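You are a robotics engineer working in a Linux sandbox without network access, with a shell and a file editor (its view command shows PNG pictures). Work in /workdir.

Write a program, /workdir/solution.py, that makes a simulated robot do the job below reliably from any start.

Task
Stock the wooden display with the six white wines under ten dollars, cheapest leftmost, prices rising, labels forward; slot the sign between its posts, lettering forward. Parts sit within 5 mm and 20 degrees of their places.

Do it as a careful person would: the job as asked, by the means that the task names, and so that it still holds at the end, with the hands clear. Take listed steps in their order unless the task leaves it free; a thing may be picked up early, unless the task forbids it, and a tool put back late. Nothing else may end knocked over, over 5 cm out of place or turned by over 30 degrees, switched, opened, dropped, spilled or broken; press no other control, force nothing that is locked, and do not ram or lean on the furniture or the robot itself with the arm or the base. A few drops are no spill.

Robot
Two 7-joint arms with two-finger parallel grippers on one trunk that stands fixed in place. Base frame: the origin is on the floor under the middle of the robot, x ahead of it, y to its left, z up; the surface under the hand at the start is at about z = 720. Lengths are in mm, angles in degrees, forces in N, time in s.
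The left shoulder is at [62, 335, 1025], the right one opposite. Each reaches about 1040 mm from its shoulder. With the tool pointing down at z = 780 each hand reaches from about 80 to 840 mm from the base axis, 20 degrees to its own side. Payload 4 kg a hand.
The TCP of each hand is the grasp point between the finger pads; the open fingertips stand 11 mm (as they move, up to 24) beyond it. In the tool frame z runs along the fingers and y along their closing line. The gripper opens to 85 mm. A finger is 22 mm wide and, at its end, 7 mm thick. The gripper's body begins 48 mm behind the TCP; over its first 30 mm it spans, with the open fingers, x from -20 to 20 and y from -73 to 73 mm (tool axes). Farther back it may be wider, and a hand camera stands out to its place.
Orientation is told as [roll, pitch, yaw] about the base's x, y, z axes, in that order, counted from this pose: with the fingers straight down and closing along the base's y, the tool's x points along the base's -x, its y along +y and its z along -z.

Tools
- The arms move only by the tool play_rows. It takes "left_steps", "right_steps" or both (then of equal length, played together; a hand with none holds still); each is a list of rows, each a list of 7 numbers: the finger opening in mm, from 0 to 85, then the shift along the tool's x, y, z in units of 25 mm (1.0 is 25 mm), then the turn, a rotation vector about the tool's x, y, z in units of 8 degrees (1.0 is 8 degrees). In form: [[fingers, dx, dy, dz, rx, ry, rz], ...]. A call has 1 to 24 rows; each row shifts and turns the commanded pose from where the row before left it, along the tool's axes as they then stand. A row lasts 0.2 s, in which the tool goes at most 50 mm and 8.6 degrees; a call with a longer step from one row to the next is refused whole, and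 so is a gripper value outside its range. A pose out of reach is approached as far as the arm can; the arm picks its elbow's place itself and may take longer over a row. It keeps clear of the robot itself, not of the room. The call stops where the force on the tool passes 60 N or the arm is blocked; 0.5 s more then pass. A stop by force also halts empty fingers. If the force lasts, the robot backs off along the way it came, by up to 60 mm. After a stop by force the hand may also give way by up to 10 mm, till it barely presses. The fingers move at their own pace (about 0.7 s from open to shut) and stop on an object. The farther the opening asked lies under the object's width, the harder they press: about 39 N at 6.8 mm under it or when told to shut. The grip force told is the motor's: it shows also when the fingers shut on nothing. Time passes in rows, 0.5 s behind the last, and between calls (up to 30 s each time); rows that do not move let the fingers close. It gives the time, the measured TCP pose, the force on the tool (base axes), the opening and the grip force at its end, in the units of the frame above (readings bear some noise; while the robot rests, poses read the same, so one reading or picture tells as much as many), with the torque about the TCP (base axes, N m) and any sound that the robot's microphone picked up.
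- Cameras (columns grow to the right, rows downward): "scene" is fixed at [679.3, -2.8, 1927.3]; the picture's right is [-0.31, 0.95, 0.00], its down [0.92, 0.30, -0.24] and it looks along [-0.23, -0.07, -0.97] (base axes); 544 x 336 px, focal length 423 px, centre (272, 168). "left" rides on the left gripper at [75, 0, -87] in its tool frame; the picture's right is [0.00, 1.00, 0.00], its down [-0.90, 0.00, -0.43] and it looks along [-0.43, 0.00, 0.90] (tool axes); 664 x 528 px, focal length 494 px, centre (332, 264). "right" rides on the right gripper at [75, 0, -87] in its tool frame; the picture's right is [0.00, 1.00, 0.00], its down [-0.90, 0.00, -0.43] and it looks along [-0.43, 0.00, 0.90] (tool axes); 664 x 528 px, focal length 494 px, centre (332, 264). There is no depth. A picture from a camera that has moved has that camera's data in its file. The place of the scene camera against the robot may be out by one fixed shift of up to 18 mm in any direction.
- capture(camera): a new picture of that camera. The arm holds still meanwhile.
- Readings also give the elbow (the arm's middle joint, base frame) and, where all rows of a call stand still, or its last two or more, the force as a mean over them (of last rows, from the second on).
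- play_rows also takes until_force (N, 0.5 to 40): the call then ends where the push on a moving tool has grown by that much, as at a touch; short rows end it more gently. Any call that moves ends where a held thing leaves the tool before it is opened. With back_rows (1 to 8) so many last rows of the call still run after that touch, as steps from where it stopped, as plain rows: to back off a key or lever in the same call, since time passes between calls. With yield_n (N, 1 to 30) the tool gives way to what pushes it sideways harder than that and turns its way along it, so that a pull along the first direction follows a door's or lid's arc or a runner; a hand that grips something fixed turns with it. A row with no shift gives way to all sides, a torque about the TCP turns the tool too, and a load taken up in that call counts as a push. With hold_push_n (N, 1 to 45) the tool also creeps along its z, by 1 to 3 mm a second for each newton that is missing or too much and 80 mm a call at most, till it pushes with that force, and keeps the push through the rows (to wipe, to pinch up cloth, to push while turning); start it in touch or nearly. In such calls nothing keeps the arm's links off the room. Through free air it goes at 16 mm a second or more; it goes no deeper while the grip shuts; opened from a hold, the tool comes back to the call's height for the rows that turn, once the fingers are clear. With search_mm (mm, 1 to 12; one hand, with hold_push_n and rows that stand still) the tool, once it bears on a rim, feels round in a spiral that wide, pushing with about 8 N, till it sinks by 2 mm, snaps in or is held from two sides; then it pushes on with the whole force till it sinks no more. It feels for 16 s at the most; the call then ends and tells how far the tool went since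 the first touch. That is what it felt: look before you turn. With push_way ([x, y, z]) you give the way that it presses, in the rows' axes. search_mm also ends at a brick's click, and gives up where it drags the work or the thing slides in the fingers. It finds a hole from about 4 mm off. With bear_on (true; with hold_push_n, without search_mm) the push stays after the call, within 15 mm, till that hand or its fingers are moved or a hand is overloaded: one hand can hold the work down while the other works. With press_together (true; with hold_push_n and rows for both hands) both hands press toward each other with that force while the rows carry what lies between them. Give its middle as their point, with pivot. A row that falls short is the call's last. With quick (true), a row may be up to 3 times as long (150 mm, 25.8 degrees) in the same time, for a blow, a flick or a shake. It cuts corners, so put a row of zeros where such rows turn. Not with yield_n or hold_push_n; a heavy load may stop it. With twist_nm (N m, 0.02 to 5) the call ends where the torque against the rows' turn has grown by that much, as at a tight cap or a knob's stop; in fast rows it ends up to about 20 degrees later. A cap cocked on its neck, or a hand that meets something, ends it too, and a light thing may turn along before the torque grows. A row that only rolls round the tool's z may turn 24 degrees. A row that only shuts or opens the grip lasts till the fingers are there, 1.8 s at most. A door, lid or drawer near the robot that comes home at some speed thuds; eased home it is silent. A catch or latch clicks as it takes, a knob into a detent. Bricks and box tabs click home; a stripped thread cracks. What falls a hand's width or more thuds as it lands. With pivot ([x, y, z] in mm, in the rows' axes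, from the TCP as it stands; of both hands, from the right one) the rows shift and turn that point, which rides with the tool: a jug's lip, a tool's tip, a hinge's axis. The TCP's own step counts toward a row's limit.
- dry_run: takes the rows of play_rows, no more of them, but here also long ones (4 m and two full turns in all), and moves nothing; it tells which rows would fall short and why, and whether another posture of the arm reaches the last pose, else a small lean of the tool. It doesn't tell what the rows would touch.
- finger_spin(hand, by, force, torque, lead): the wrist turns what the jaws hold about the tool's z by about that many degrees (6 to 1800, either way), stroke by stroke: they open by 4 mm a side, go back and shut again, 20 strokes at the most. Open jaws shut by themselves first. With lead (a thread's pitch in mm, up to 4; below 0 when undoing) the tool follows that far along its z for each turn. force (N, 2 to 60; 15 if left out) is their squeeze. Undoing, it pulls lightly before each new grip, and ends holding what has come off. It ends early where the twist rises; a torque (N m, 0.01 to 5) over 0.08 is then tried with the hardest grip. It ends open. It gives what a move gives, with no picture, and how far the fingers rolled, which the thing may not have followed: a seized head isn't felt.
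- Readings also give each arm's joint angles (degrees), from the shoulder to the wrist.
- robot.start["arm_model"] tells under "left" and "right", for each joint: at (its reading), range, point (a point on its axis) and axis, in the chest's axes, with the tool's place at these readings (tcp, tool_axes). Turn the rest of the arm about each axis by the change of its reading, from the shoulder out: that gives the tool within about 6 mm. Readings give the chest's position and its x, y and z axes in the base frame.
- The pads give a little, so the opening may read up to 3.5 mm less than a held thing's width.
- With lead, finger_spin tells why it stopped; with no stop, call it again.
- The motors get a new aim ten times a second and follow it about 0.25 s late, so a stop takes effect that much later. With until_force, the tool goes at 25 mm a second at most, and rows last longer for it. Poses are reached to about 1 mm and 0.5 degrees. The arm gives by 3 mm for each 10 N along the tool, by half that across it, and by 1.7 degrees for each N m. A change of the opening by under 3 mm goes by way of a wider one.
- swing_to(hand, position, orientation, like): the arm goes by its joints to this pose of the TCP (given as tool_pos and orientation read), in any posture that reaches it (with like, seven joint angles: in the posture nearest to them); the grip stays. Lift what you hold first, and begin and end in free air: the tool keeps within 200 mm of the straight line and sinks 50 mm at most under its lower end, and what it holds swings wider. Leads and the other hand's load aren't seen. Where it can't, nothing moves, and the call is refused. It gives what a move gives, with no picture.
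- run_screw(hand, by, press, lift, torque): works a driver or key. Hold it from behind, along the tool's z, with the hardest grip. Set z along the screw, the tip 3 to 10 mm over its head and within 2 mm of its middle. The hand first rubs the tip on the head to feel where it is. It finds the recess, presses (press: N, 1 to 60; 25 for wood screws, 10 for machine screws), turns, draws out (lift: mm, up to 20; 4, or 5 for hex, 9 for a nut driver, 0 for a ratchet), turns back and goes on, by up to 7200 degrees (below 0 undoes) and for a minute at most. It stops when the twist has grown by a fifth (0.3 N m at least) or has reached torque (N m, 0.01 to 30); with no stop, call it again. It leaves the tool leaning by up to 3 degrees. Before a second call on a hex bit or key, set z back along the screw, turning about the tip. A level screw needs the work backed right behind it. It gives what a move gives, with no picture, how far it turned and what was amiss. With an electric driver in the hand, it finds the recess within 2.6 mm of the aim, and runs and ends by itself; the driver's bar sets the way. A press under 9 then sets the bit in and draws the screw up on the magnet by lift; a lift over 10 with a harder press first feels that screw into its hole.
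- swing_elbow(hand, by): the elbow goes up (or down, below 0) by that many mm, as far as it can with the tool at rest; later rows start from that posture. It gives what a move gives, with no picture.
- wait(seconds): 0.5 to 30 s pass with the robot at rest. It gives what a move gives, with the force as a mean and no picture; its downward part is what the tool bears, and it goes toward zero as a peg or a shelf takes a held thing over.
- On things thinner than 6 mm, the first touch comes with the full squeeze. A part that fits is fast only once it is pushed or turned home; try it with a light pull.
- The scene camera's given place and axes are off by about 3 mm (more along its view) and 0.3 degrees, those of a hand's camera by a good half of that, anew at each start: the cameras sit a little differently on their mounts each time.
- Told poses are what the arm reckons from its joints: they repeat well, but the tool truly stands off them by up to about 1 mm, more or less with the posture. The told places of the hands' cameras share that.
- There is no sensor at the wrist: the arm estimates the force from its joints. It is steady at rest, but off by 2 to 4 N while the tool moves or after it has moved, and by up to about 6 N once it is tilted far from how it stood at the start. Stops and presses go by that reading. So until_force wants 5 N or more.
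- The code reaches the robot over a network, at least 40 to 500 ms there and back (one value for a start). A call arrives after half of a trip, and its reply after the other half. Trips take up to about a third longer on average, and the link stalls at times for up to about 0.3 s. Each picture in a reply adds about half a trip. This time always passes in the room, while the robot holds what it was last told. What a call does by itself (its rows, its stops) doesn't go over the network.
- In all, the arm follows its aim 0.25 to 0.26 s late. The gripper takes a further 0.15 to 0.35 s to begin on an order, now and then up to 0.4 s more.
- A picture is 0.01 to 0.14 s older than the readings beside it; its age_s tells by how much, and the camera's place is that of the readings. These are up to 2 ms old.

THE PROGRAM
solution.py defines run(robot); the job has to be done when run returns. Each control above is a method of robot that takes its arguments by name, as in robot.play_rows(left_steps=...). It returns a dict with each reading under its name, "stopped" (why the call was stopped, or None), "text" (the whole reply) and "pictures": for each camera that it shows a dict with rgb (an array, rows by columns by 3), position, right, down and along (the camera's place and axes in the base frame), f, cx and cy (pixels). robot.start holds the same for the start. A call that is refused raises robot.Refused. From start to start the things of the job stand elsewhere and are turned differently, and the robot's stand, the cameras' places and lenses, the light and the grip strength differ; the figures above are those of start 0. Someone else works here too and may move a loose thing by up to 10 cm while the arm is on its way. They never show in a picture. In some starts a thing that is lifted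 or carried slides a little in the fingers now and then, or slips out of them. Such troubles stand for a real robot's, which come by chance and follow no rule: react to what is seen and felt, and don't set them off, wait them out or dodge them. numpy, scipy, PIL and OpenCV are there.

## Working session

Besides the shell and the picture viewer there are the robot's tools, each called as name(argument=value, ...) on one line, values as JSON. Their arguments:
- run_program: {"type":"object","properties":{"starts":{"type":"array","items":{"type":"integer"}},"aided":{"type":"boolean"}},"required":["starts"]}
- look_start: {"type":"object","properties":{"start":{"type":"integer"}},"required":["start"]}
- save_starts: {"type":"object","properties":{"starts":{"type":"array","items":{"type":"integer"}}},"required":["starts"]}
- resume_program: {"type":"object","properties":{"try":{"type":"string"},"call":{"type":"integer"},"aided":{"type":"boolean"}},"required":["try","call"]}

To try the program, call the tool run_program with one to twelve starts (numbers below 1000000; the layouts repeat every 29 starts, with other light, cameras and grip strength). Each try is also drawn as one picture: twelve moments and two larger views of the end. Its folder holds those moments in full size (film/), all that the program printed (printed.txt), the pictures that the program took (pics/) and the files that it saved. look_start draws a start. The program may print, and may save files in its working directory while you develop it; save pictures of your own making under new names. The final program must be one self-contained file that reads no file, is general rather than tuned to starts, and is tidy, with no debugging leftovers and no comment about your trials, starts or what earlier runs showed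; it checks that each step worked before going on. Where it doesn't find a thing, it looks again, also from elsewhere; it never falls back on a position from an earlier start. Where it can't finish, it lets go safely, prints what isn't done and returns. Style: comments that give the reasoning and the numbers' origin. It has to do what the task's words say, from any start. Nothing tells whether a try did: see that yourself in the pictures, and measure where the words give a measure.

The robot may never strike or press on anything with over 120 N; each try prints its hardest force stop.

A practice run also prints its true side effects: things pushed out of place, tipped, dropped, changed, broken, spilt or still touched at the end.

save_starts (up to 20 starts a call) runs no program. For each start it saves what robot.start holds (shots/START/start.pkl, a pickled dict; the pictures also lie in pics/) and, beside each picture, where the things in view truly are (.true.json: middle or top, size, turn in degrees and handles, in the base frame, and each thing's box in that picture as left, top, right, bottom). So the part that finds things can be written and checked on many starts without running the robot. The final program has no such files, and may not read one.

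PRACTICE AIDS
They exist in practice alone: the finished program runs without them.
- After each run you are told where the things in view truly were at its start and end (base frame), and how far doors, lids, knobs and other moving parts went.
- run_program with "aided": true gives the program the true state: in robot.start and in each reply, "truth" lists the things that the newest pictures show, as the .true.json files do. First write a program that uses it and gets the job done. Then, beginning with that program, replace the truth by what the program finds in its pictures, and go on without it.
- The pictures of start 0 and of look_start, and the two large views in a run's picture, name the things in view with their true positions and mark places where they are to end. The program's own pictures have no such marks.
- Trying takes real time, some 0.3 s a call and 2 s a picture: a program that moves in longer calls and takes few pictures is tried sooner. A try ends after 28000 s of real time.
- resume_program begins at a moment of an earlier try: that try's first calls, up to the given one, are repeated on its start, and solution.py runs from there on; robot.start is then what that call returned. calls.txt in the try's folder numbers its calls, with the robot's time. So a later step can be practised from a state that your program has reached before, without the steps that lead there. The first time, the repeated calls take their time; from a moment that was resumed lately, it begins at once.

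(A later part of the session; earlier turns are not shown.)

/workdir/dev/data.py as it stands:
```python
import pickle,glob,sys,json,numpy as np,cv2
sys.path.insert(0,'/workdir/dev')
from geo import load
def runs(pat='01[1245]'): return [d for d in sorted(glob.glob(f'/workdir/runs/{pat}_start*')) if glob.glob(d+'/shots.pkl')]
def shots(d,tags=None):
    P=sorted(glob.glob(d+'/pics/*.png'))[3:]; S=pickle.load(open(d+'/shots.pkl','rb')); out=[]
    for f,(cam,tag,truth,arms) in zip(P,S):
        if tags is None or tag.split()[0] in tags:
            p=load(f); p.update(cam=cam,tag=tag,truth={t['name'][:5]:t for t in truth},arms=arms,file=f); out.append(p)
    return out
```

```bash
cd /workdir && cat src/30_plan.py src/35_views.py
```

```text
# ---------------------------------------------------------------------------------------------
# Planning a bottle's move
# ---------------------------------------------------------------------------------------------

GRIP_HEIGHT = BOTTLE_HEIGHT - 33.0      # the pads lie just under the lip, the palm 15 mm over it
APPROACH = 75.0                         # along the fingers; their tips then clear the cap by 18 mm
GRIP_TILTS = (0.0, 15.0, 30.0, 45.0, 60.0)
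HEADING_STEP = 5.0
HEADINGS = np.arange(-180.0, 180.0, HEADING_STEP)
CARRY_Z = RIM_Z + 16.0                  # clears the display even if the bottle has slid a little
LEAST_ROOM = 5.0


@dataclass
class Move:
    """One grip of a bottle: the tool's poses from lifting it to holding it over its goal."""
    arm: Arm
    grip: np.ndarray
    carry: np.ndarray
    goal: np.ndarray
    facing: float
    cost: float


class Ways:
    """Cheapest ways from one cell to all the others, over a grid of tolls."""

    def __init__(self, toll, start):
        self.shape = toll.shape
        index = np.pad(np.arange(toll.size).reshape(toll.shape), 2, constant_values=-1)
        tolls, links = np.append(toll, np.inf), []
        for step in ((0, 1), (1, 0), (1, 1), (1, -1), (1, 2), (2, 1), (1, -2), (2, -1)):
            here, there = index.ravel(), np.roll(index, step, (0, 1)).ravel()
            price = (tolls[here] + tolls[there]) / 2 * np.hypot(*step)
            links.append(np.array([price, here, there])[:, np.isfinite(price)])
        price, here, there = np.hstack(links)
        graph = sparse.csr_matrix((price, (here.astype(int), there.astype(int))), (toll.size,) * 2)
        costs, self.before = dijkstra(graph, False, np.ravel_multi_index(start, self.shape), True)
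        self.costs = costs.reshape(self.shape)

    def cells_to(self, goal):
        cells = [np.ravel_multi_index(goal, self.shape)]
        while self.before[cells[-1]] >= 0:
            cells.append(self.before[cells[-1]])
        return np.unravel_index(cells[::-1], self.shape)


def rounded(way, passes):
    """The way with its corners rounded and its ends kept."""
    way = np.array(way, float)
    for _ in range(passes):
        way[1:-1] = (way[:-2] + way[1:-1] + way[2:]) / 3
    return way


class FloorMap:
    """Cheapest ways for a bottle that is carried low, among the other things, from one place."""

    CELL = 7.5                          # divides the pockets' pitch: a lane's middle is on the grid

    def __init__(self, world, obstacles, start):
        self.display, self.start = world.display, start
        self.backs, self.lefts = self.CELL * np.arange(-48, 56), self.CELL * np.arange(-84, 85)
        self.points = self.display.at(self.backs[:, None], self.lefts[None, :], CARRY_Z)
        room = obstacles.room_beside(self.points, BODY_RADIUS)
        # Narrow places cost more, which centres the way in them. Over the display a bottle that
        # slipped would land on an edge, so that costs more too.
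        toll = 1 + (25 / np.maximum(room, 1)) ** 2 + 1.5 * (world.off_display(self.points) < 35)
        toll[room < 2] = np.inf
        toll[self.cell(start)] = min(toll[self.cell(start)], 1e3)
        self.ways = Ways(toll * self.CELL, self.cell(start))

    def cell(self, point):
        back, left = self.display.local(point)
        return np.argmin(abs(self.backs - back)), np.argmin(abs(self.lefts - left))

    def cost(self, point):
        return self.ways.costs[self.cell(point)]

    def way(self, goal):
        """Feet about 10 mm apart from the start to the goal."""
        feet = np.vstack([self.start, self.points[self.ways.cells_to(self.cell(goal))][1:-1], goal])
        feet[:, 2] = CARRY_Z
        return rounded(densify(make_pose(feet, 0, 0), 10.0, 1.0)[:, :3], 3)


class Mover:
    """Plans moves of one bottle among the others as they now stand."""

    def __init__(self, world, arms, bottle):
        self.world, self.arms, self.bottle = world, arms, bottle
        self.things = world.obstacles(without=bottle)
        self.obstacles = {arm: arm.obstacles(bottle, arm.other.home()) for arm in arms}
        self.maps, self.ratings = {}, {}

    def floor_map(self, foot):
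        if tuple(foot) not in self.maps:
            self.maps[tuple(foot)] = FloorMap(self.world, self.things, foot)
        return self.maps[tuple(foot)]

    @staticmethod
    def penalty(room, ease):
        """Infinite where it can't be done; nothing from 25 mm of room and 12 degrees of ease on."""
        penalty = 12 * np.maximum(25 - room, 0) + 8 * np.maximum(12 - ease, 0)
        return np.where((room >= LEAST_ROOM) & (ease >= 0), penalty, np.inf)

    def rating(self, arm, foot, tilt):
        """For each heading, the penalty of coming to, gripping and lifting a bottle at that foot."""
        key = (arm, tuple(foot), tilt)
        if key not in self.ratings:
            grips = make_pose(foot + GRIP_HEIGHT * UP, HEADINGS, tilt)
            poses = np.array([grips, backed_off(grips, APPROACH / 2), backed_off(grips, APPROACH),
                              shifted(grips, (CARRY_Z - foot[2]) * UP)])
            room, ease = arm.margins(poses, self.obstacles[arm], NECK_OPENING, BOTTLE_WEIGHT)
            self.ratings[key] = self.penalty(room.min(0), ease.min(0))
        return self.ratings[key]

    def grips(self, start, goal, turn):
        """(penalty, arm, tilt, heading) of the grips that work at both ends, the best first."""
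        found = []
        for arm, tilt in itertools.product(self.arms, GRIP_TILTS):
            at_goal = np.roll(self.rating(arm, goal, tilt), -round(turn / HEADING_STEP))
            both = self.rating(arm, start, tilt) + at_goal
            both += 0.3 * (abs(HEADINGS) + abs(wrap(HEADINGS + turn))) + 0.5 * tilt
            found += [(both[k], arm, tilt, HEADINGS[k])
                      for k in np.argsort(both)[:12:3] if np.isfinite(both[k])]
        return sorted(found, key=lambda grip: grip[0])

    def plan(self, start, facing, goal, new_facing):
        """The best Move that does it in one grip, or None.

        The floor map gives the bottle's way. Where along it the hand turns is a second search,
        over the steps of that way and the turn made so far, up to a full turn either way.
        """
        least_turn = wrap(new_facing - facing)
        grips = self.grips(start, goal, least_turn)
        if not grips or not np.isfinite(self.floor_map(start).cost(goal)):
            return None
        feet = self.floor_map(start).way(goal)
        count = len(HEADINGS)
        turns = np.arange(-count, count + 1)
        tags = tag_middles(feet[:, None] + 125 * UP, facing + turns * HEADING_STEP)
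        tag_penalty = self.penalty(self.things.room_beside(tags, 11).min(-1) + 3, 90)
        hand_penalty, best = {}, None
        for grip_penalty, arm, tilt, heading in grips:
            if best is not None and grip_penalty >= best.cost:
                break
            if (arm, tilt) not in hand_penalty:
                poses = make_pose(feet[:, None] + GRIP_HEIGHT * UP, HEADINGS, tilt)
                hand_penalty[arm, tilt] = self.penalty(
                    *arm.margins(poses, self.obstacles[arm], NECK_WIDTH, BOTTLE_WEIGHT))
            columns = (np.searchsorted(HEADINGS, heading) + turns) % count
            penalty = np.maximum(hand_penalty[arm, tilt][:, columns], tag_penalty)
            ways = Ways(1 + penalty / 20, (0, count))
            ends = np.flatnonzero(turns % count == round(least_turn / HEADING_STEP) % count)
            end = ends[np.argmin(ways.costs[-1, ends])]
            if not np.isfinite(ways.costs[-1, end]):
                continue
            steps, columns = ways.cells_to((len(feet) - 1, end))
            cost = grip_penalty + penalty[steps, columns].max() + 0.2 * HEADING_STEP * abs(turns[end])
            if best is None or cost < best.cost:
                headings = heading + turns[columns] * HEADING_STEP
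                headings += np.linspace(0, wrap(heading + least_turn - headings[-1]), len(steps))
                carry = rounded(make_pose(feet[steps] + GRIP_HEIGHT * UP, headings, tilt), 2)
                grip = make_pose(start + GRIP_HEIGHT * UP, heading, tilt)
                best = Move(arm, grip, carry, goal, wrap(new_facing), float(cost))
        if best is not None:
            best.cost += self.floor_map(start).cost(goal)
        return best

    def plan_from_here(self, goal, new_facing):
        return self.plan(self.bottle.foot, self.bottle.facing, goal, new_facing)

    def rest_spots(self):
        """Free places on the table where the bottle could be stood, with its own place first."""
        spots = self.floor_map(self.bottle.foot).points[3::6, 2::6].reshape(-1, 3).copy()
        spots[:, 2] = TABLE_Z
        free = ((self.things.room_beside(spots, TAG_REACH) > 15)
                & (self.world.off_display(spots) > BODY_RADIUS + 18)
                & (self.world.table.find_simplex(spots[:, :2]) >= 0))
        return ([] if self.bottle.in_pocket else [self.bottle.foot]) + list(spots[free])

    def plan_by_rest_spot(self, goal, new_facing):
        """The first of two grips: to a spot and a turn from which one more grip does the rest."""
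        here, there = self.floor_map(self.bottle.foot), self.floor_map(goal)
        options = []
        for spot in self.rest_spots():
            turned = []
            for facing in new_facing + np.arange(-180, 180, 30):
                first = self.grips(self.bottle.foot, spot, wrap(facing - self.bottle.facing))
                second = self.grips(spot, goal, wrap(new_facing - facing)) if first else []
                if second:
                    cost = first[0][0] + second[0][0] + here.cost(spot) + there.cost(spot)
                    turned.append((cost, spot, facing))
            options += sorted(turned, key=lambda option: option[0])[:3]
        for _, spot, facing in sorted(options, key=lambda option: option[0]):
            move = self.plan_from_here(spot, facing)
            if move is not None and self.plan(spot, facing, goal, new_facing) is not None:
                return move
        return None


# ---------------------------------------------------------------------------------------------
# Where to look from
# ---------------------------------------------------------------------------------------------

# Views of the whole table for either arm: the camera's x, its distance outward from the display's
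# middle, its height, its heading (outward) and its slant. Each cap is in two or more of them, and
# the headings differ so that the cameras' mounting errors can be told from the things' places.
SURVEY = [(470, 130, 1390, -20, 5), (360, 130, 1390, -45, 0), (520, 150, 1370, -75, 8),
          (630, 130, 1340, -15, 25), (640, 380, 1340, 0, 25), (530, 420, 1370, 35, 5),
          (380, 400, 1380, 0, -5)]
TAG_MIDDLE = (43.5, 158.0)              # the price: out from the bottle's axis, and over its foot
TAG_LEAN = 8.5                          # degrees that a tag leans back against the shoulder


def tag_frame(foot, facing):
    """Middle of the price on a tag, with the tag's right, its up and its normal."""
    lean = np.radians(TAG_LEAN)
    out, right = level(facing), level(facing + 90)
    normal = out * np.cos(lean) + UP * np.sin(lean)
    return foot + TAG_MIDDLE[0] * out + TAG_MIDDLE[1] * UP, right, np.cross(normal, right), normal


def in_sight(obstacles, eyes, points):
    """Whether nothing stands between each eye and its point."""
    eyes, points = np.broadcast_arrays(eyes, points)
    steps = np.arange(8.0, 330.0, 12.0)[:, None]
    steps = np.minimum(steps, norm(eyes - points)[..., None, None])
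    along = points[..., None, :] + steps * unit(eyes - points)[..., None, :]
    return obstacles.room(along, 0.0) > 0


def tag_views(world, arms, bottle, foot, facing):
    """(sharpness, arm, pose) of free poses that see the tag of a bottle so stood, the best first.

    Poses are drawn at random, each with the tag at some spot of the picture's upper part, which
    the fingers leave free. The sharpness is the size of a pixel on the tag, in pixels a mm.
    """
    middle, right, up, normal = tag_frame(foot, facing)
    low, high = [-180, -10, 0.0, -0.5, 170], [180, 80, 0.9, 0.5, 450]
    heading, tilt, rise, aside, distance = np.random.default_rng(0).uniform(low, high, (30000, 5)).T
    poses = make_pose(middle, heading, tilt)
    squint = np.radians(CAMERA_SQUINT) * (1 - rise * 0.9)
    sight = unit(np.stack([-np.tan(squint), aside, np.ones_like(aside)], -1))
    sight = np.einsum("nij,nj->ni", tool_axes(poses), sight)
    eyes = middle - distance[:, None] * sight
    poses[:, :3] = eyes - tool_axes(poses) @ CAMERA_IN_TOOL
    sharpness = 490 * -(sight @ normal) / np.maximum(distance, 220)
    things = world.obstacles(without=bottle)
    found = []
    for arm in arms:
        good = np.flatnonzero((sharpness > 0.7) & (posture(arm.shoulder, poses)[2] > 3))
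        for end in (-17, 17):
            good = good[in_sight(things, eyes[good], middle + end * right - 8 * up)]
        obstacles = arm.obstacles(bottle, arm.other.home())
        obstacles.cylinders = np.vstack([obstacles.cylinders, Bottle(foot).cylinders()])
        room, ease = arm.margins(poses[good], obstacles, OPEN)
        worth = (np.minimum(sharpness[good], 1.5) + np.minimum(room, 60) / 150
                 + np.minimum(ease, 20) / 100 - norm(poses[good, :4] - arm.home()[:4]) / 2000)
        found += [(worth[k], arm, poses[good[k]]) for k in np.flatnonzero(room > 25)]
    return sorted(found, key=lambda view: -view[0])
```

```bash
cd /workdir && cat src/40_see.py src/42_bottle.py
```

```text
# ---------------------------------------------------------------------------------------------
# Pictures
# ---------------------------------------------------------------------------------------------

DISC_RADIUS = 9.25                      # every cap has a gold or black disc of this size on top
CAP_Z = TABLE_Z + BOTTLE_HEIGHT


class Picture:
    """A hand camera's picture. Its mount is shared with the camera's other pictures."""

    def __init__(self, data, mount, opening):
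        self.rgb = np.asarray(data["rgb"], np.uint8)
        self.log = np.log(self.rgb + np.float32(20))
        self.brightness = np.median(self.rgb[..., 1]) + 1.0
        self.told_eye = np.array(data["position"], float)
        self.told_axes = np.array([data["right"], data["down"], data["along"]], float).T
        self.focal, self.centre = data["f"], np.array([data["cx"], data["cy"]]) - 0.5
        self.mount, self.opening = mount, opening

    @property
    def eye(self):
        return self.told_eye + self.told_axes @ self.mount[:3]

    @property
    def axes(self):
        return self.told_axes @ Rotation.from_rotvec(self.mount[3:6], degrees=True).as_matrix()

    def pixels(self, points):
        local = (points - self.eye) @ self.axes
        return self.centre + self.focal * local[..., :2] / np.maximum(local[..., 2:], 1.0)

    def on_level(self, pixels, height):
        """Where the rays of these pixels meet a level plane (far off, if they don't)."""
        rays = (pixels - self.centre) / self.focal @ self.axes[:, :2].T + self.axes[:, 2]
        return self.eye + rays * (height - self.eye[2]) / np.minimum(rays[..., 2:], -0.05)

    def shows(self, points, margin=2):
        return self.has(self.pixels(points), margin)

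    def has(self, pixels, margin=2):
        """Inside the picture and off the fingers, which fill its lower corners."""
        u, v = np.moveaxis(pixels, -1, 0)
        rows, columns = self.rgb.shape[:2]
        inside = (u > margin) & (u < columns - 1 - margin) & (v > margin) & (v < rows - 1 - margin)
        return inside & ((v < 325 - margin) | (abs(u - self.centre[0]) < 1.9 * self.opening - margin))

    def tones(self, points):
        """Logarithms of the colours at these points: their differences are the same in any light."""
        return sample(self.log, self.pixels(points))

    def colours(self, points):
        return sample(self.rgb, self.pixels(points)).astype(np.float32)


def sample(image, pixels):
    flat = np.resize(np.float32(pixels), (pixels.size // 2048 + 1, 1024, 2))    # OpenCV's row limit
    values = cv2.remap(image, flat, None, cv2.INTER_LINEAR, borderMode=cv2.BORDER_REPLICATE)
    return values.reshape(-1, 3)[:pixels.size // 2].reshape(*pixels.shape[:-1], 3)


def find_circles(picture, height, radius, least):
    """(centre, score) of level circles of that radius at that height, the clearest first.

    The picture is redrawn as seen from straight above. The score is how well the colour edges
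    run along the circle, whichever side is the brighter: 1 if they do all round.
    """
    rows, columns = picture.rgb.shape[:2]
    corners = picture.on_level(np.array([[0, 0], [columns, 0], [0, rows], [columns, rows]]), height)
    cell = radius / 10
    low = np.maximum(corners.min(0), picture.eye - 900)
    high = np.minimum(corners.max(0), picture.eye + 900)
    x, y = np.meshgrid(np.arange(low[0], high[0], cell), np.arange(low[1], high[1], cell))
    points = np.dstack([x, y, np.full_like(x, height)])
    tones = cv2.GaussianBlur(picture.tones(points), None, 0.7)
    tones -= 0.5 * tones.mean(-1, keepdims=True)        # glints and shadows count half
    slope = np.gradient(tones, axis=1) + 1j * np.gradient(tones, axis=0)
    doubled = (slope ** 2).sum(-1) / ((abs(slope) ** 2).sum(-1) + 0.02 ** 2) * picture.shows(points)
    offsets = np.arange(-11, 12) + 1j * np.arange(-11, 12)[:, None]
    weights = np.maximum(1 - abs(abs(offsets) - 10), 0)
    kernel = weights * np.exp(2j * np.angle(offsets)) / weights.sum()
    score = sum(cv2.filter2D(np.float32(part(doubled)), -1, np.float32(part(kernel)))
                for part in (np.real, np.imag))
    peaks = (score == ndimage.maximum_filter(score, 15)) & (score > least)
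    return sorted(zip(points[peaks], score[peaks]), key=lambda found: -found[1])


def fit_circle(picture, centre, radius):
    """Fits a level circle to the edges near it: its centre, its radius, the share of it found."""
    spokes = level(np.arange(0.0, 360.0, 6.0))
    reach = np.linspace(0.75, 1.25, 41)
    for _ in range(2):
        points = centre + radius * reach[:, None, None] * spokes
        tones = picture.tones(points)
        tones -= 0.5 * tones.mean(-1, keepdims=True)
        steepness = norm(ndimage.gaussian_filter1d(tones, 2, axis=0, order=1))
        steepness *= np.exp(-((reach[:, None] - 1) / 0.25) ** 2)
        weights = np.maximum(steepness / (steepness.max(0) + 1e-9) - 0.8, 0) + 1e-9
        found = radius * (reach @ weights) / weights.sum(0)
        terms = np.column_stack([spokes[:, :2], np.ones(len(spokes))])
        shown = picture.shows(points[20])
        fit = np.array([0, 0, radius])
        for tolerance in (0.2, 0.1, 0.05, 0.04, 0.03):
            trust = shown / (1 + ((found - terms @ fit) / (tolerance * radius)) ** 2)
            fit = np.linalg.lstsq(terms * trust[:, None], found * trust, rcond=None)[0]
        centre = centre + [*fit[:2], 0]
    return centre, fit[2], np.mean(shown & (abs(found - terms @ fit) < 0.05 * radius))


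# ---------------------------------------------------------------------------------------------
# What a picture tells of a bottle
# ---------------------------------------------------------------------------------------------

# One half of the string that carries the tag, from the knot to the back of the neck: degrees from
# the label, distance from the axis, height over the foot. Unlike the label it shows from above.
STRING = np.array([(0, 38, 200.5), (15, 34.5, 204), (45, 29.5, 209), (75, 23, 216),
                   (105, 19, 221), (180, 17, 228)])
FACINGS = np.arange(-180.0, 180.0, 2.0)

# The tags' handwriting, traced from them: each character's width and its pen stroke as x, y, x,
# y, ... in tenths of a millimetre, y downward. The pen is 23 wide; every price is 32.5 mm long.
PEN_STROKES = {
    "$": (87, [65, 17, 34, 21, 20, 37, 67, 77, 64, 87, 28, 103, 12, 87, 30, 104, 59, 4]),
    ".": (34, [11, 90, 16, 96]),
    "0": (69, [47, 14, 27, 27, 9, 72, 22, 95, 43, 85, 63, 37, 58, 17, 47, 14]),
    "1": (40, [27, 16, 11, 93]),
    "2": (81, [24, 25, 46, 14, 62, 25, 51, 51, 7, 87, 17, 94, 61, 86]),
    "3": (74, [22, 20, 45, 13, 60, 25, 34, 52, 56, 68, 46, 90, 22, 96, 8, 85]),
    "4": (76, [40, 13, 20, 37, 12, 57, 20, 65, 58, 63, 61, 38, 45, 96]),
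    "5": (69, [64, 12, 32, 16, 20, 39, 53, 71, 37, 91, 19, 96, 0, 87]),
    "6": (76, [53, 13, 25, 40, 3, 82, 20, 95, 43, 87, 60, 66, 34, 48]),
    "7": (65, [21, 15, 55, 16, 60, 25, 17, 94]),
    "8": (82, [17, 32, 43, 14, 70, 17, 71, 30, 13, 83, 30, 96, 56, 83, 58, 72, 16, 32]),
    "9": (71, [50, 58, 26, 58, 14, 43, 27, 19, 48, 13, 56, 38, 41, 93])}


def clear_of_neck(picture, foot, points):
    """Whether the camera sees these points of a bottle's shoulder past its neck."""
    rays = (picture.eye - points) / (picture.eye - points)[..., 2:]
    offsets, slopes = (points - foot)[..., :2], rays[..., :2]
    rise = -np.sum(offsets * slopes, -1) / np.maximum(np.sum(slopes ** 2, -1), 1e-6)
    rise = np.clip(rise, 0, foot[2] + BOTTLE_HEIGHT - points[..., 2])
    return picture.shows(points) & (norm(offsets + rise[..., None] * slopes) > 17.5)


def string_scores(picture, foot):
    """For each of FACINGS, how much of a thin white line runs where the string then would."""
    angles = np.arange(6.0, 110.0, 4.0)
    radii, heights = (np.interp(angles, STRING[:, 0], STRING[:, k])[:, None] for k in (1, 2))
    around = FACINGS[:, None, None] + np.array([angles, -angles])
    points = foot + radii * level(around) + heights * UP
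    across = unit(np.cross(np.gradient(points, axis=2), points - picture.eye))
    # The glass lets hardly any blue through, so the string stands out most in the weakest colour.
    tones = picture.tones(points + np.array([-2.6, -0.6, 0.6, 2.6])[:, None, None, None, None] * across)
    tones = tones.min(-1)
    ridge = np.maximum(tones[1], tones[2]) - np.maximum(tones[0], tones[3])
    return np.mean(np.clip(ridge / 0.3, 0, 1) * clear_of_neck(picture, foot, points), (1, 2))


def find_facing(pictures, foot):
    """Bearing of the label, and by how much it beats every bearing over 30 degrees from it."""
    scores = sum(string_scores(picture, foot) for picture in pictures)
    scores = ndimage.gaussian_filter1d(scores, 1.0, mode="wrap")
    facing = FACINGS[np.argmax(scores)]
    return facing, scores.max() - scores[abs(wrap(FACINGS - facing)) > 30].max()


def is_white(pictures, foot):
    """Light passes through a white wine: its shoulder has over half of the picture's brightness,
    a red wine's under a third."""
    points = foot + 29 * level(FACINGS) + 203 * UP
    shares = [picture.colours(points)[clear_of_neck(picture, foot, points), 1] / picture.brightness
              for picture in pictures]
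    return np.median(np.concatenate(shares)) > 0.41


def written(text):
    """The text as ink, at four pixels a millimetre."""
    starts = np.cumsum([0] + [PEN_STROKES[character][0] for character in text])
    scale = 325 / starts[-1]
    ink = np.zeros((300, 700), np.uint8)
    for start, character in zip(starts, text):
        points = np.reshape(PEN_STROKES[character][1], (-1, 2)) + [start - starts[-1] / 2, -55]
        points = np.rint(points * scale * [2, 2.1] + [350, 150]).astype(np.int32)
        cv2.polylines(ink, [points], False, 255, round(46 * scale))
    return cv2.resize(np.float32(ink), (140, 60), interpolation=cv2.INTER_AREA)


def read_price(picture, foot, facing):
    """The price in cents and how sure that is, or (None, 0).

    The tag is redrawn as seen from the front. A guess is written out, stretched onto the ink and
    improved digit by digit. It is the surer, the worse the next best reading fits than itself.
    """
    middle, right, up, _ = tag_frame(foot, facing)
    points = (middle + np.arange(-28, 28, 0.25)[:, None] * right
              + np.arange(22, -18, -0.25)[:, None, None] * up)
    grey = picture.colours(points).mean(-1)
    paper = cv2.morphologyEx(cv2.GaussianBlur(grey, None, 1.0), cv2.MORPH_CLOSE, np.ones((25, 25)))
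    ink = np.float32(np.clip((paper - grey) / (paper + 10), 0, 1) * picture.shows(points))
    fits = {}

    def misfit(text, warp):
        if text not in fits:
            try:
                pattern = cv2.GaussianBlur(written(text), None, 1.2)
                likeness, warp = cv2.findTransformECC(pattern, ink, warp.copy(), cv2.MOTION_AFFINE,
                                                      (3, 20, 1e-4), None, 3)
            except cv2.error:           # nothing like it there
                likeness = 0.0
            fits[text] = (1 - likeness, warp)
        return fits[text][0]

    for text in ("$8.88", "$18.88"):
        match = cv2.matchTemplate(ink, cv2.GaussianBlur(written(text), None, 3), cv2.TM_CCOEFF_NORMED)
        x, y = cv2.minMaxLoc(match)[3]
        warp = np.float32([[1, 0, x], [0, 1, y]])
        for place in [k for k, character in enumerate(text) if character.isdigit()] * 2:
            text = min((text[:place] + digit + text[place + 1:] for digit in "0123456789"),
                       key=lambda guess: misfit(guess, warp))
            warp = fits[text][1]
    best, second = sorted(fits, key=lambda text: fits[text][0])[:2]
    if fits[best][0] > 0.2:
        return None, 0.0
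    return int(best[1:].replace(".", "")), fits[second][0] / fits[best][0] - 1


def held_cap(picture, top, heading, shifts):
    """How far the cap of a held bottle lies under that top, and how far toward the heading.

    Only a part of the disc may show, and then it looks much the same whether it has sunk or come
    nearer. So the shifts toward the heading are the caller's to limit.
    """
    sinks = np.arange(-5.0, 28.0, 0.5)
    offsets = (-sinks[:, None, None, None] * UP + shifts[:, None, None] * level(heading)
               + np.linspace(-1.5, 1.5, 7)[:, None] * level(heading + 90))
    spokes = level(np.arange(0.0, 360.0, 8.0))
    points = top + offsets[..., None, :] + DISC_RADIUS * spokes
    step = picture.tones(points + 0.35 * spokes) - picture.tones(points - 0.35 * spokes)
    step -= 0.5 * step.mean(-1, keepdims=True)
    shown = picture.shows(points, 6)
    score = norm(np.sum(step * shown[..., None], -2)) / (shown.sum(-1) + 8)
    sink, shift, _ = np.unravel_index(np.argmax(score), score.shape)
    held_cap.info = score.max(), score.max((1, 2))[abs(sinks - sinks[sink]) > 5].max() / score.max()
    return sinks[sink], shifts[shift]
```

```bash
cd /workdir && cat src/44_survey.py dev/aided_job.py dev/vis.py build_aided.sh
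```

```text
# ---------------------------------------------------------------------------------------------
# Putting the table together from many pictures
# ---------------------------------------------------------------------------------------------

@dataclass(eq=False)
class Sight:
    """A circle's middle in one picture. Its place follows the camera's calibration."""
    picture: Picture
    pixel: np.ndarray
    height: float
    score: float

    @property
    def place(self):
        return self.picture.on_level(self.pixel, self.height)


def circle_sights(picture, height, radius):
    """True circles score over 0.5 and show over 0.6 of their edge. So do a few in a carpet."""
    sights = []
    for centre, score in find_circles(picture, height, radius, 0.45):
        centre, found_radius, share = fit_circle(picture, centre, radius)
        if share > 0.55 and abs(found_radius / radius - 1) < 0.13 and picture.shows(centre):
            sights.append(Sight(picture, picture.pixels(centre), height, score))
    return sights


def cap_sights(picture, world):
    """Of bottles on the table, and of those in pockets, which stand a little higher."""
    sights = circle_sights(picture, CAP_Z, DISC_RADIUS)
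    for sight in sights if world.display is not None else ():
        if world.off_display(picture.on_level(sight.pixel, POCKET_FLOOR_Z + BOTTLE_HEIGHT)) == 0:
            sight.height = POCKET_FLOOR_Z + BOTTLE_HEIGHT
    return sights


def group_sights(sights, tolerance):
    """Sights that fall on the same place, at most one of each picture in a group."""
    groups = []
    for sight in sorted(sights, key=lambda sight: -sight.score):
        for group in groups:
            if (norm(middle_of(group) - sight.place) < tolerance
                    and all(other.picture is not sight.picture for other in group)):
                group.append(sight)
                break
        else:
            groups.append([sight])
    return groups


def middle_of(sights):
    return np.median([sight.place for sight in sights], axis=0)


def find_display(sights):
    """Its frame and the sights of each pocket, or None: both end pockets and three more in line."""
    best, places = None, np.reshape([sight.place for sight in sights], (-1, 3))
    for first, last in itertools.combinations(places, 2):
        if abs(norm(first - last) - 2 * pocket_left(0)) > 8:
            continue
        # The front is the long side that faces the robot.
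        frame = Frame((first + last) / 2 * [1, 1, 0], bearing(first - last) % 180 - 90)
        pockets = frame.at(0, pocket_left(np.arange(POCKET_COUNT)), RIM_Z)
        near = norm(pockets[:, None] - places) < 9
        if near.any(1).sum() >= POCKET_COUNT - 1 and (best is None or near.sum() > best[1].sum()):
            best = frame, near
    return best and (best[0], [list(itertools.compress(sights, row)) for row in best[1]])


def calibrate(mounts, display, pockets, caps):
    """Corrects the cameras' mounts and the display's place, so that all the sights agree.

    A mount is off by about 1.5 mm (more along the view) and 0.15 degrees; a sight by 0.5 mm.
    """
    def misfits(values):
        for mount, corrected in zip(mounts, values[3:].reshape(-1, 6)):
            mount[:] = corrected
        display.origin[:2], display.yaw = values[:2], values[2]
        errors = [sight.place - display.at(0, pocket_left(index), RIM_Z)
                  for index, group in enumerate(pockets) for sight in group]
        for group in caps:
            places = np.array([sight.place for sight in group])
            errors += list(places - places.mean(0))
        usual = np.tile([1.5, 1.5, 2.5, 0.15, 0.15, 0.15], len(mounts))
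        return np.r_[np.ravel(errors) / 0.5, values[3:] / usual]

    start = np.r_[display.origin[:2], display.yaw, np.ravel(mounts)]
    misfits(optimize.least_squares(misfits, start, loss="soft_l1", f_scale=2).x)


def find_bottles(pictures, sights):
    """A cap counts as a bottle's where the views of it agree and a tag's string lies under it."""
    bottles = []
    for group in group_sights(sights, 6):
        top = middle_of(group)
        foot = top - BOTTLE_HEIGHT * UP
        showing = [picture for picture in pictures if picture.shows(top, 12)]
        if len(group) < len(showing) / 2 or any(norm(b.foot - foot) < 60 for b in bottles):
            continue
        seen_in = [sight.picture for sight in group]
        facing, lead = find_facing(seen_in, foot)
        find_bottles.info.append((foot, len(group), len(showing), lead, np.mean([s.score for s in group])))
        if lead > (0.1 if len(group) > 1 else 0.25):
            bottles.append(Bottle(foot, facing, is_white(seen_in, foot)))
    return bottles


def sign_corners(middle, axes):
    """From the middle of its lower edge, and its back, left and up as the columns of a matrix."""
    corners = itertools.product((-0.5, 0.5), (-0.5, 0.5), (0, 1))
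    return middle + (np.array(list(corners)) * [SIGN_THICKNESS, SIGN_LENGTH, SIGN_HEIGHT]) @ axes.T


def outline_contrast(picture, corners):
    """How much darker it is just inside a box's outline than just outside, summed along it."""
    outline = cv2.convexHull(np.float32(picture.pixels(corners)))[:, 0]
    sides = np.roll(outline, -1, 0) - outline
    pixels = outline + np.linspace(0.05, 0.95, 25)[:, None, None] * sides
    outward = unit(sides[:, ::-1] * [1, -1]) * np.array([0.6, 1.8])[:, None, None, None]
    step = (sample(picture.log, pixels + outward) - sample(picture.log, pixels - outward)).mean((0, -1))
    return np.sum(np.clip(step, -0.2, 1.0) * picture.has(pixels) * np.sqrt(norm(sides))) / 25


def fit_outline(pictures, corners_at, spans):
    """The values, within about these spans of nothing, whose box has the clearest outline.

    One value after another is tried all over its span, which then shrinks: a plain climb would
    get stuck on an edge of the box's stand or its shadow.
    """
    values = np.zeros(len(spans))
    for shrink in (1, 0.5, 0.2, 0.05):
        for step in np.diag(spans) * shrink:
            values = max(values + np.linspace(-1, 1, 25)[:, None] * step, key=lambda tried: sum(
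                outline_contrast(picture, corners_at(tried)) for picture in pictures))
    return values


def find_sign(pictures):
    """The sign upright in its stand, or None. Just under its top edge it is a thin line that is
    black from every side, with the lighter table to be seen on both sides of it."""
    cell, half = 3.0, 60
    x, y = np.meshgrid(np.arange(225, 900, cell), np.arange(-700, 700, cell), indexing="ij")
    points = np.dstack([x, y, np.full_like(x, SIGN_STAND_Z + SIGN_HEIGHT - 2)])
    shown = np.array([picture.shows(points) for picture in pictures])
    light = np.array([picture.colours(points)[..., 1] / picture.brightness for picture in pictures])
    light = np.float32(np.sum(np.minimum(light, 0.8) * shown, 0) / np.maximum(shown.sum(0), 1))
    light[shown.sum(0) < 2] = 0.4       # what isn't seen twice counts as neither dark nor light
    best = (0.0, None)
    for yaw in np.arange(-90.0, 90.0, 1.5):
        kernel = np.zeros((2 * half + 1,) * 2, np.float32)
        ends = np.rint(half + np.outer([1, -1], level(yaw + 90)[1::-1]) * SIGN_LENGTH / 2 / cell)
        cv2.line(kernel, *ends.astype(int).tolist(), 1)
        line = cv2.filter2D(light, -1, kernel / kernel.sum())
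        aside = np.rint(level(yaw)[:2] * 20 / cell).astype(int)
        score = np.minimum(np.roll(line, aside, (0, 1)), np.roll(line, -aside, (0, 1))) - line
        if score.max() > best[0]:
            best = (score.max(), Frame(points.reshape(-1, 3)[score.argmax()], yaw))
    find_sign.info = best[0]; find_sign.rough=best[1].origin.copy(),best[1].yaw
    if best[0] < 0.15:
        return None
    rough = best[1]
    rough.origin[2] = SIGN_STAND_Z

    def frame_at(values):
        return Frame(rough.at(values[0], values[1]), rough.yaw + values[2])

    def corners_at(values):
        return sign_corners(frame_at(values).origin, frame_at(values).axes)

    return frame_at(fit_outline(pictures, corners_at, [20, 15, 2]))

ORDER=['pinot','riesl','cheni','chard','sauvi','viogn']
def run(robot):
    import pickle
    shots=[]; LOG=open('log.txt','w')
    try: job(robot,shots,lambda *a:print(*a,file=LOG,flush=True))
    finally: pickle.dump(shots,open('shots.pkl','wb'))
def job(robot,shots,log):
    w=World(); names={}; T={}
    A=[Arm(robot,s,w) for s in SIDES]; A[0].other,A[1].other=A[1],A[0]
    def axis(t): return np.array([*t['centre'][:2],0.])-6*level(t['yaw']-90.)
    def see(r,held=None):
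        for t in r['truth']:
            n=t['name'][:5]; T[n]=t
            if n=='chalk' and w.sign is not None and norm(w.sign.origin[:2]-t['centre'][:2])>3: print('!! SIGN',t['centre'],t['yaw']); w.sign.origin[:2]=t['centre'][:2]
            if n in names and names[n] is not held:
                b=names[n]; f=axis(t)+[0,0,738. if t['foot_top_z'][0]>730 else 720.]
                if norm(f-b.foot)>5 or abs(wrap(b.facing-t['yaw']+90))>6 or t['tilt']>1:
                    for p in (print,log): p('!! CHANGED',n,b.foot.round(),round(b.facing),'->',f.round(),round(wrap(t['yaw']-90)),t['tilt'],t['foot_top_z'],'shot',len(shots))
                if norm(f-b.foot)>1.5: b.foot=f
                b.facing=wrap(t['yaw']-90.)
    def shot(cam,tag,held=None):
        r=robot.capture(camera=cam); shots.append((cam,tag,r['truth'],{a.side:(a.pose,a.opening) for a in A})); see(r,held)
    see(robot.start)
    for a in A: a.follow([shifted(a.pose,(1230-a.pose[2])*UP)],FREE_PACE)
    s=np.array(T['chalk']['centre'][:2])
    for a in A: a.swing_home()
    w.sign=Frame(np.array([*s,726.]),0.); w.display=Frame(np.array([s[0]+210,s[1],0.]),0.)
    shot('scene','start')
    for a in A:
        for k,(x,l,z,h,sl) in enumerate(SURVEY):
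            if a.go(camera_pose([x,(s[1] if k else 40)+l*a.outward,z],h*a.outward,sl)): shot(a.side,'survey')
        a.park(); shot(a.side,'home')
    for n,t in T.items():
        if n!='chalk': names[n]=Bottle(axis(t)+720*UP,wrap(t['yaw']-90.)); w.bottles.append(names[n])
    w.note_table()
    views=[]
    for n,b in names.items():
        V=tag_views(w,A,b,b.foot,b.facing)
        if V: views.append((V[0][1].side,V[0][2][3],n,V))
    for _,_,n,V in sorted(views,key=lambda v:v[:2]):
        for _,a,p in V[:40:8]:
            a.other.park()
            if a.go(p): shot(a.side,'tag '+n); break
        else: print('no way to tag',n)
    todo={names[n]:k for k,n in enumerate(ORDER)}; rims=[]
    for it in range(14):
        if not todo: break
        M={b:Mover(w,A,b) for b in todo}
        P=[(M[b].plan_from_here(w.pocket(k),180.),b) for b,k in todo.items()]
        P=[p for p in P if p[0]]
        if P: m,b=min(P,key=lambda p:p[0].cost-600*(w.display.local(p[1].foot)[0]>60))
        else:
            for b,k in todo.items():
                m=M[b].plan_by_rest_spot(w.pocket(k),180.)
                if m: break
        a=m.arm; n=ORDER[todo[b]]
        def rep(tag,look=True):
            p=a.pose; txt=''
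            if look:
                shot(a.side,tag+' '+n,b); t=T[n]
                mid=p[:3]+tool_axes(p)@(foot+148*upt); dev=axis(t)+t['centre'][2]*UP-mid; dy=wrap(t['yaw']-90-b.facing-p[3]+g[3])
                txt=f"dev {dev.round(1)} dyaw {dy:.0f} tilt {t['tilt']} z {t['foot_top_z']}"
                if norm(dev)>3 or abs(dy)>4 or t['tilt']>1: print('!! SLID',n,tag,txt,a.reading('finger_gap'),'shot',len(shots))
            el=norm(a.reading('elbow')-posture(a.shoulder,a.pose)[0])
            log('  ',tag,'t',a.reply['time_s'],'gap',a.reading('finger_gap'),'Fz',a.reading('ft_force')[2],f'el {el:.0f}',a.reading('joint angles')[[0,2]].round(),txt,(a.reply['stopped'] or '')[:200] if tag!='down' else '')
        log(n,a.side,m.grip.round(),'->',m.carry[-1].round())
        a.other.park()
        f0=b.foot
        if not a.go(backed_off(m.grip,APPROACH),NECK_OPENING): print('NOWAY'); a.park(); continue
        shot(a.side,'pre '+n); shot('scene','pre '+n)
        if norm(b.foot-f0)>2: a.park(); shot('scene','lost'); continue
        st=a.follow([m.grip],CARRY_PACE)
        a.set_fingers(0); g=a.pose; foot=tool_axes(g).T@(b.foot-g[:3]); upt=tool_axes(g).T@UP; foot[1]=upt[1]=0
        rep('grip')
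        if a.reading('finger_gap')>20:
            st=a.follow(m.carry[:1],(10,3)); rep('lift',bool(st))
            if not st: st=a.follow(m.carry,CARRY_PACE); rep('carried')
        if st or a.reading('finger_gap')<20:
            print('!! LOST',n,st,a.reading('finger_gap')); log(a.reply['text']); log(robot.wait(seconds=1)['text']); shot(a.side,'lost'); a.set_fingers(85); a.follow([backed_off(a.pose,APPROACH)],CARRY_PACE); shot(a.side,'lost'); a.park(); shot('scene','lost')
            if T[n]['tilt']>2: return
            continue
        def err():
            p=a.pose; e=p[:3]+tool_axes(p)@foot-m.goal; return e*[1,1,0]
        top=m.carry[-1]; tries=0
        for off in [(0,0)]+[tuple(3.5*level(k)[:2]) for k in (180.,60.,300.,120.,240.,0.)]:
            o=np.array([*off,0.]); P=top.copy(); P[:3]=m.goal+o-tool_axes(P)@foot; dz=(CARRY_Z-8-m.goal[2])*UP; a.follow([shifted(P,dz)],(10,3)); e0=err()-o
            e1=e0
            a.follow([shifted(P,dz-3*UP),shifted(P,-8*UP)],FINE_PACE,until_force=TOUCH)
            z=a.pose[2]-GRIP_HEIGHT
            log('   try',o[:2].round(1),e0[:2].round(1),(err()-o)[:2].round(1),z.round(1))
            if z<m.goal[2]+16: break
            tries+=1; a.follow([shifted(a.pose,5*UP)],FINE_PACE)
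        rims.append(tries); rep('down',False)
        a.set_fingers(NECK_OPENING); a.follow([backed_off(a.pose,APPROACH)],CARRY_PACE)
        b.foot=m.goal; b.facing=m.facing; shot(a.side,'post '+n)
        if b.in_pocket: todo.pop(b)
    for a in A: a.park()
    for a in A:
        for k in (0,2):
            x,l,z,h,sl=SURVEY[k]
            if a.go(camera_pose([x,s[1]+l*a.outward,z],h*a.outward,sl)): shot(a.side,'end')
        a.park()
    print('left',len(todo),rims)
import sys,glob,time,pickle; sys.path.insert(0,'/workdir/dev')
import data
for f in sorted(glob.glob('/workdir/src/[1-4]*.py')): exec(compile(open(f).read(),f,'exec'),globals())
np.set_printoptions(suppress=True,linewidth=170,precision=2)
def axis(t): return np.array([*t['centre'][:2],t['foot_top_z'][0]])-6*level(t['yaw']-90.)
def pics(d,tags,mounts=None):
    mounts=mounts or {s:np.zeros(6) for s in SIDES}; out=[]
    for s in data.shots(d,tags):
        if s['cam']=='scene': continue
        p=Picture(s,mounts[s['cam']],s['arms'][s['cam']][1]); p.s=s; out.append(p)
    return out
def truth0(d):
    T={}
    for s in data.shots(d,['start','survey','home','tag']):
        for n,t in s['truth'].items(): T.setdefault(n,t)
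    return T
def analyse(d,tags=('survey',)):
    mounts={s:np.zeros(6) for s in SIDES}; P=pics(d,list(tags),mounts); w=World()
    pk=[s for p in P for s in circle_sights(p,RIM_Z,POCKET_RADIUS)]
    w.display,pockets=find_display(pk)
    caps=[s for p in P for s in cap_sights(p,w)]
    G=[g for g in group_sights(caps,9) if len(g)>1 and np.mean([s.score for s in g])>.75]
    calibrate(list(mounts.values()),w.display,pockets,G)
    return w,P,caps,mounts,pockets
cat src/10_model.py src/20_arm.py src/30_plan.py src/35_views.py dev/aided_job.py > solution.py
```

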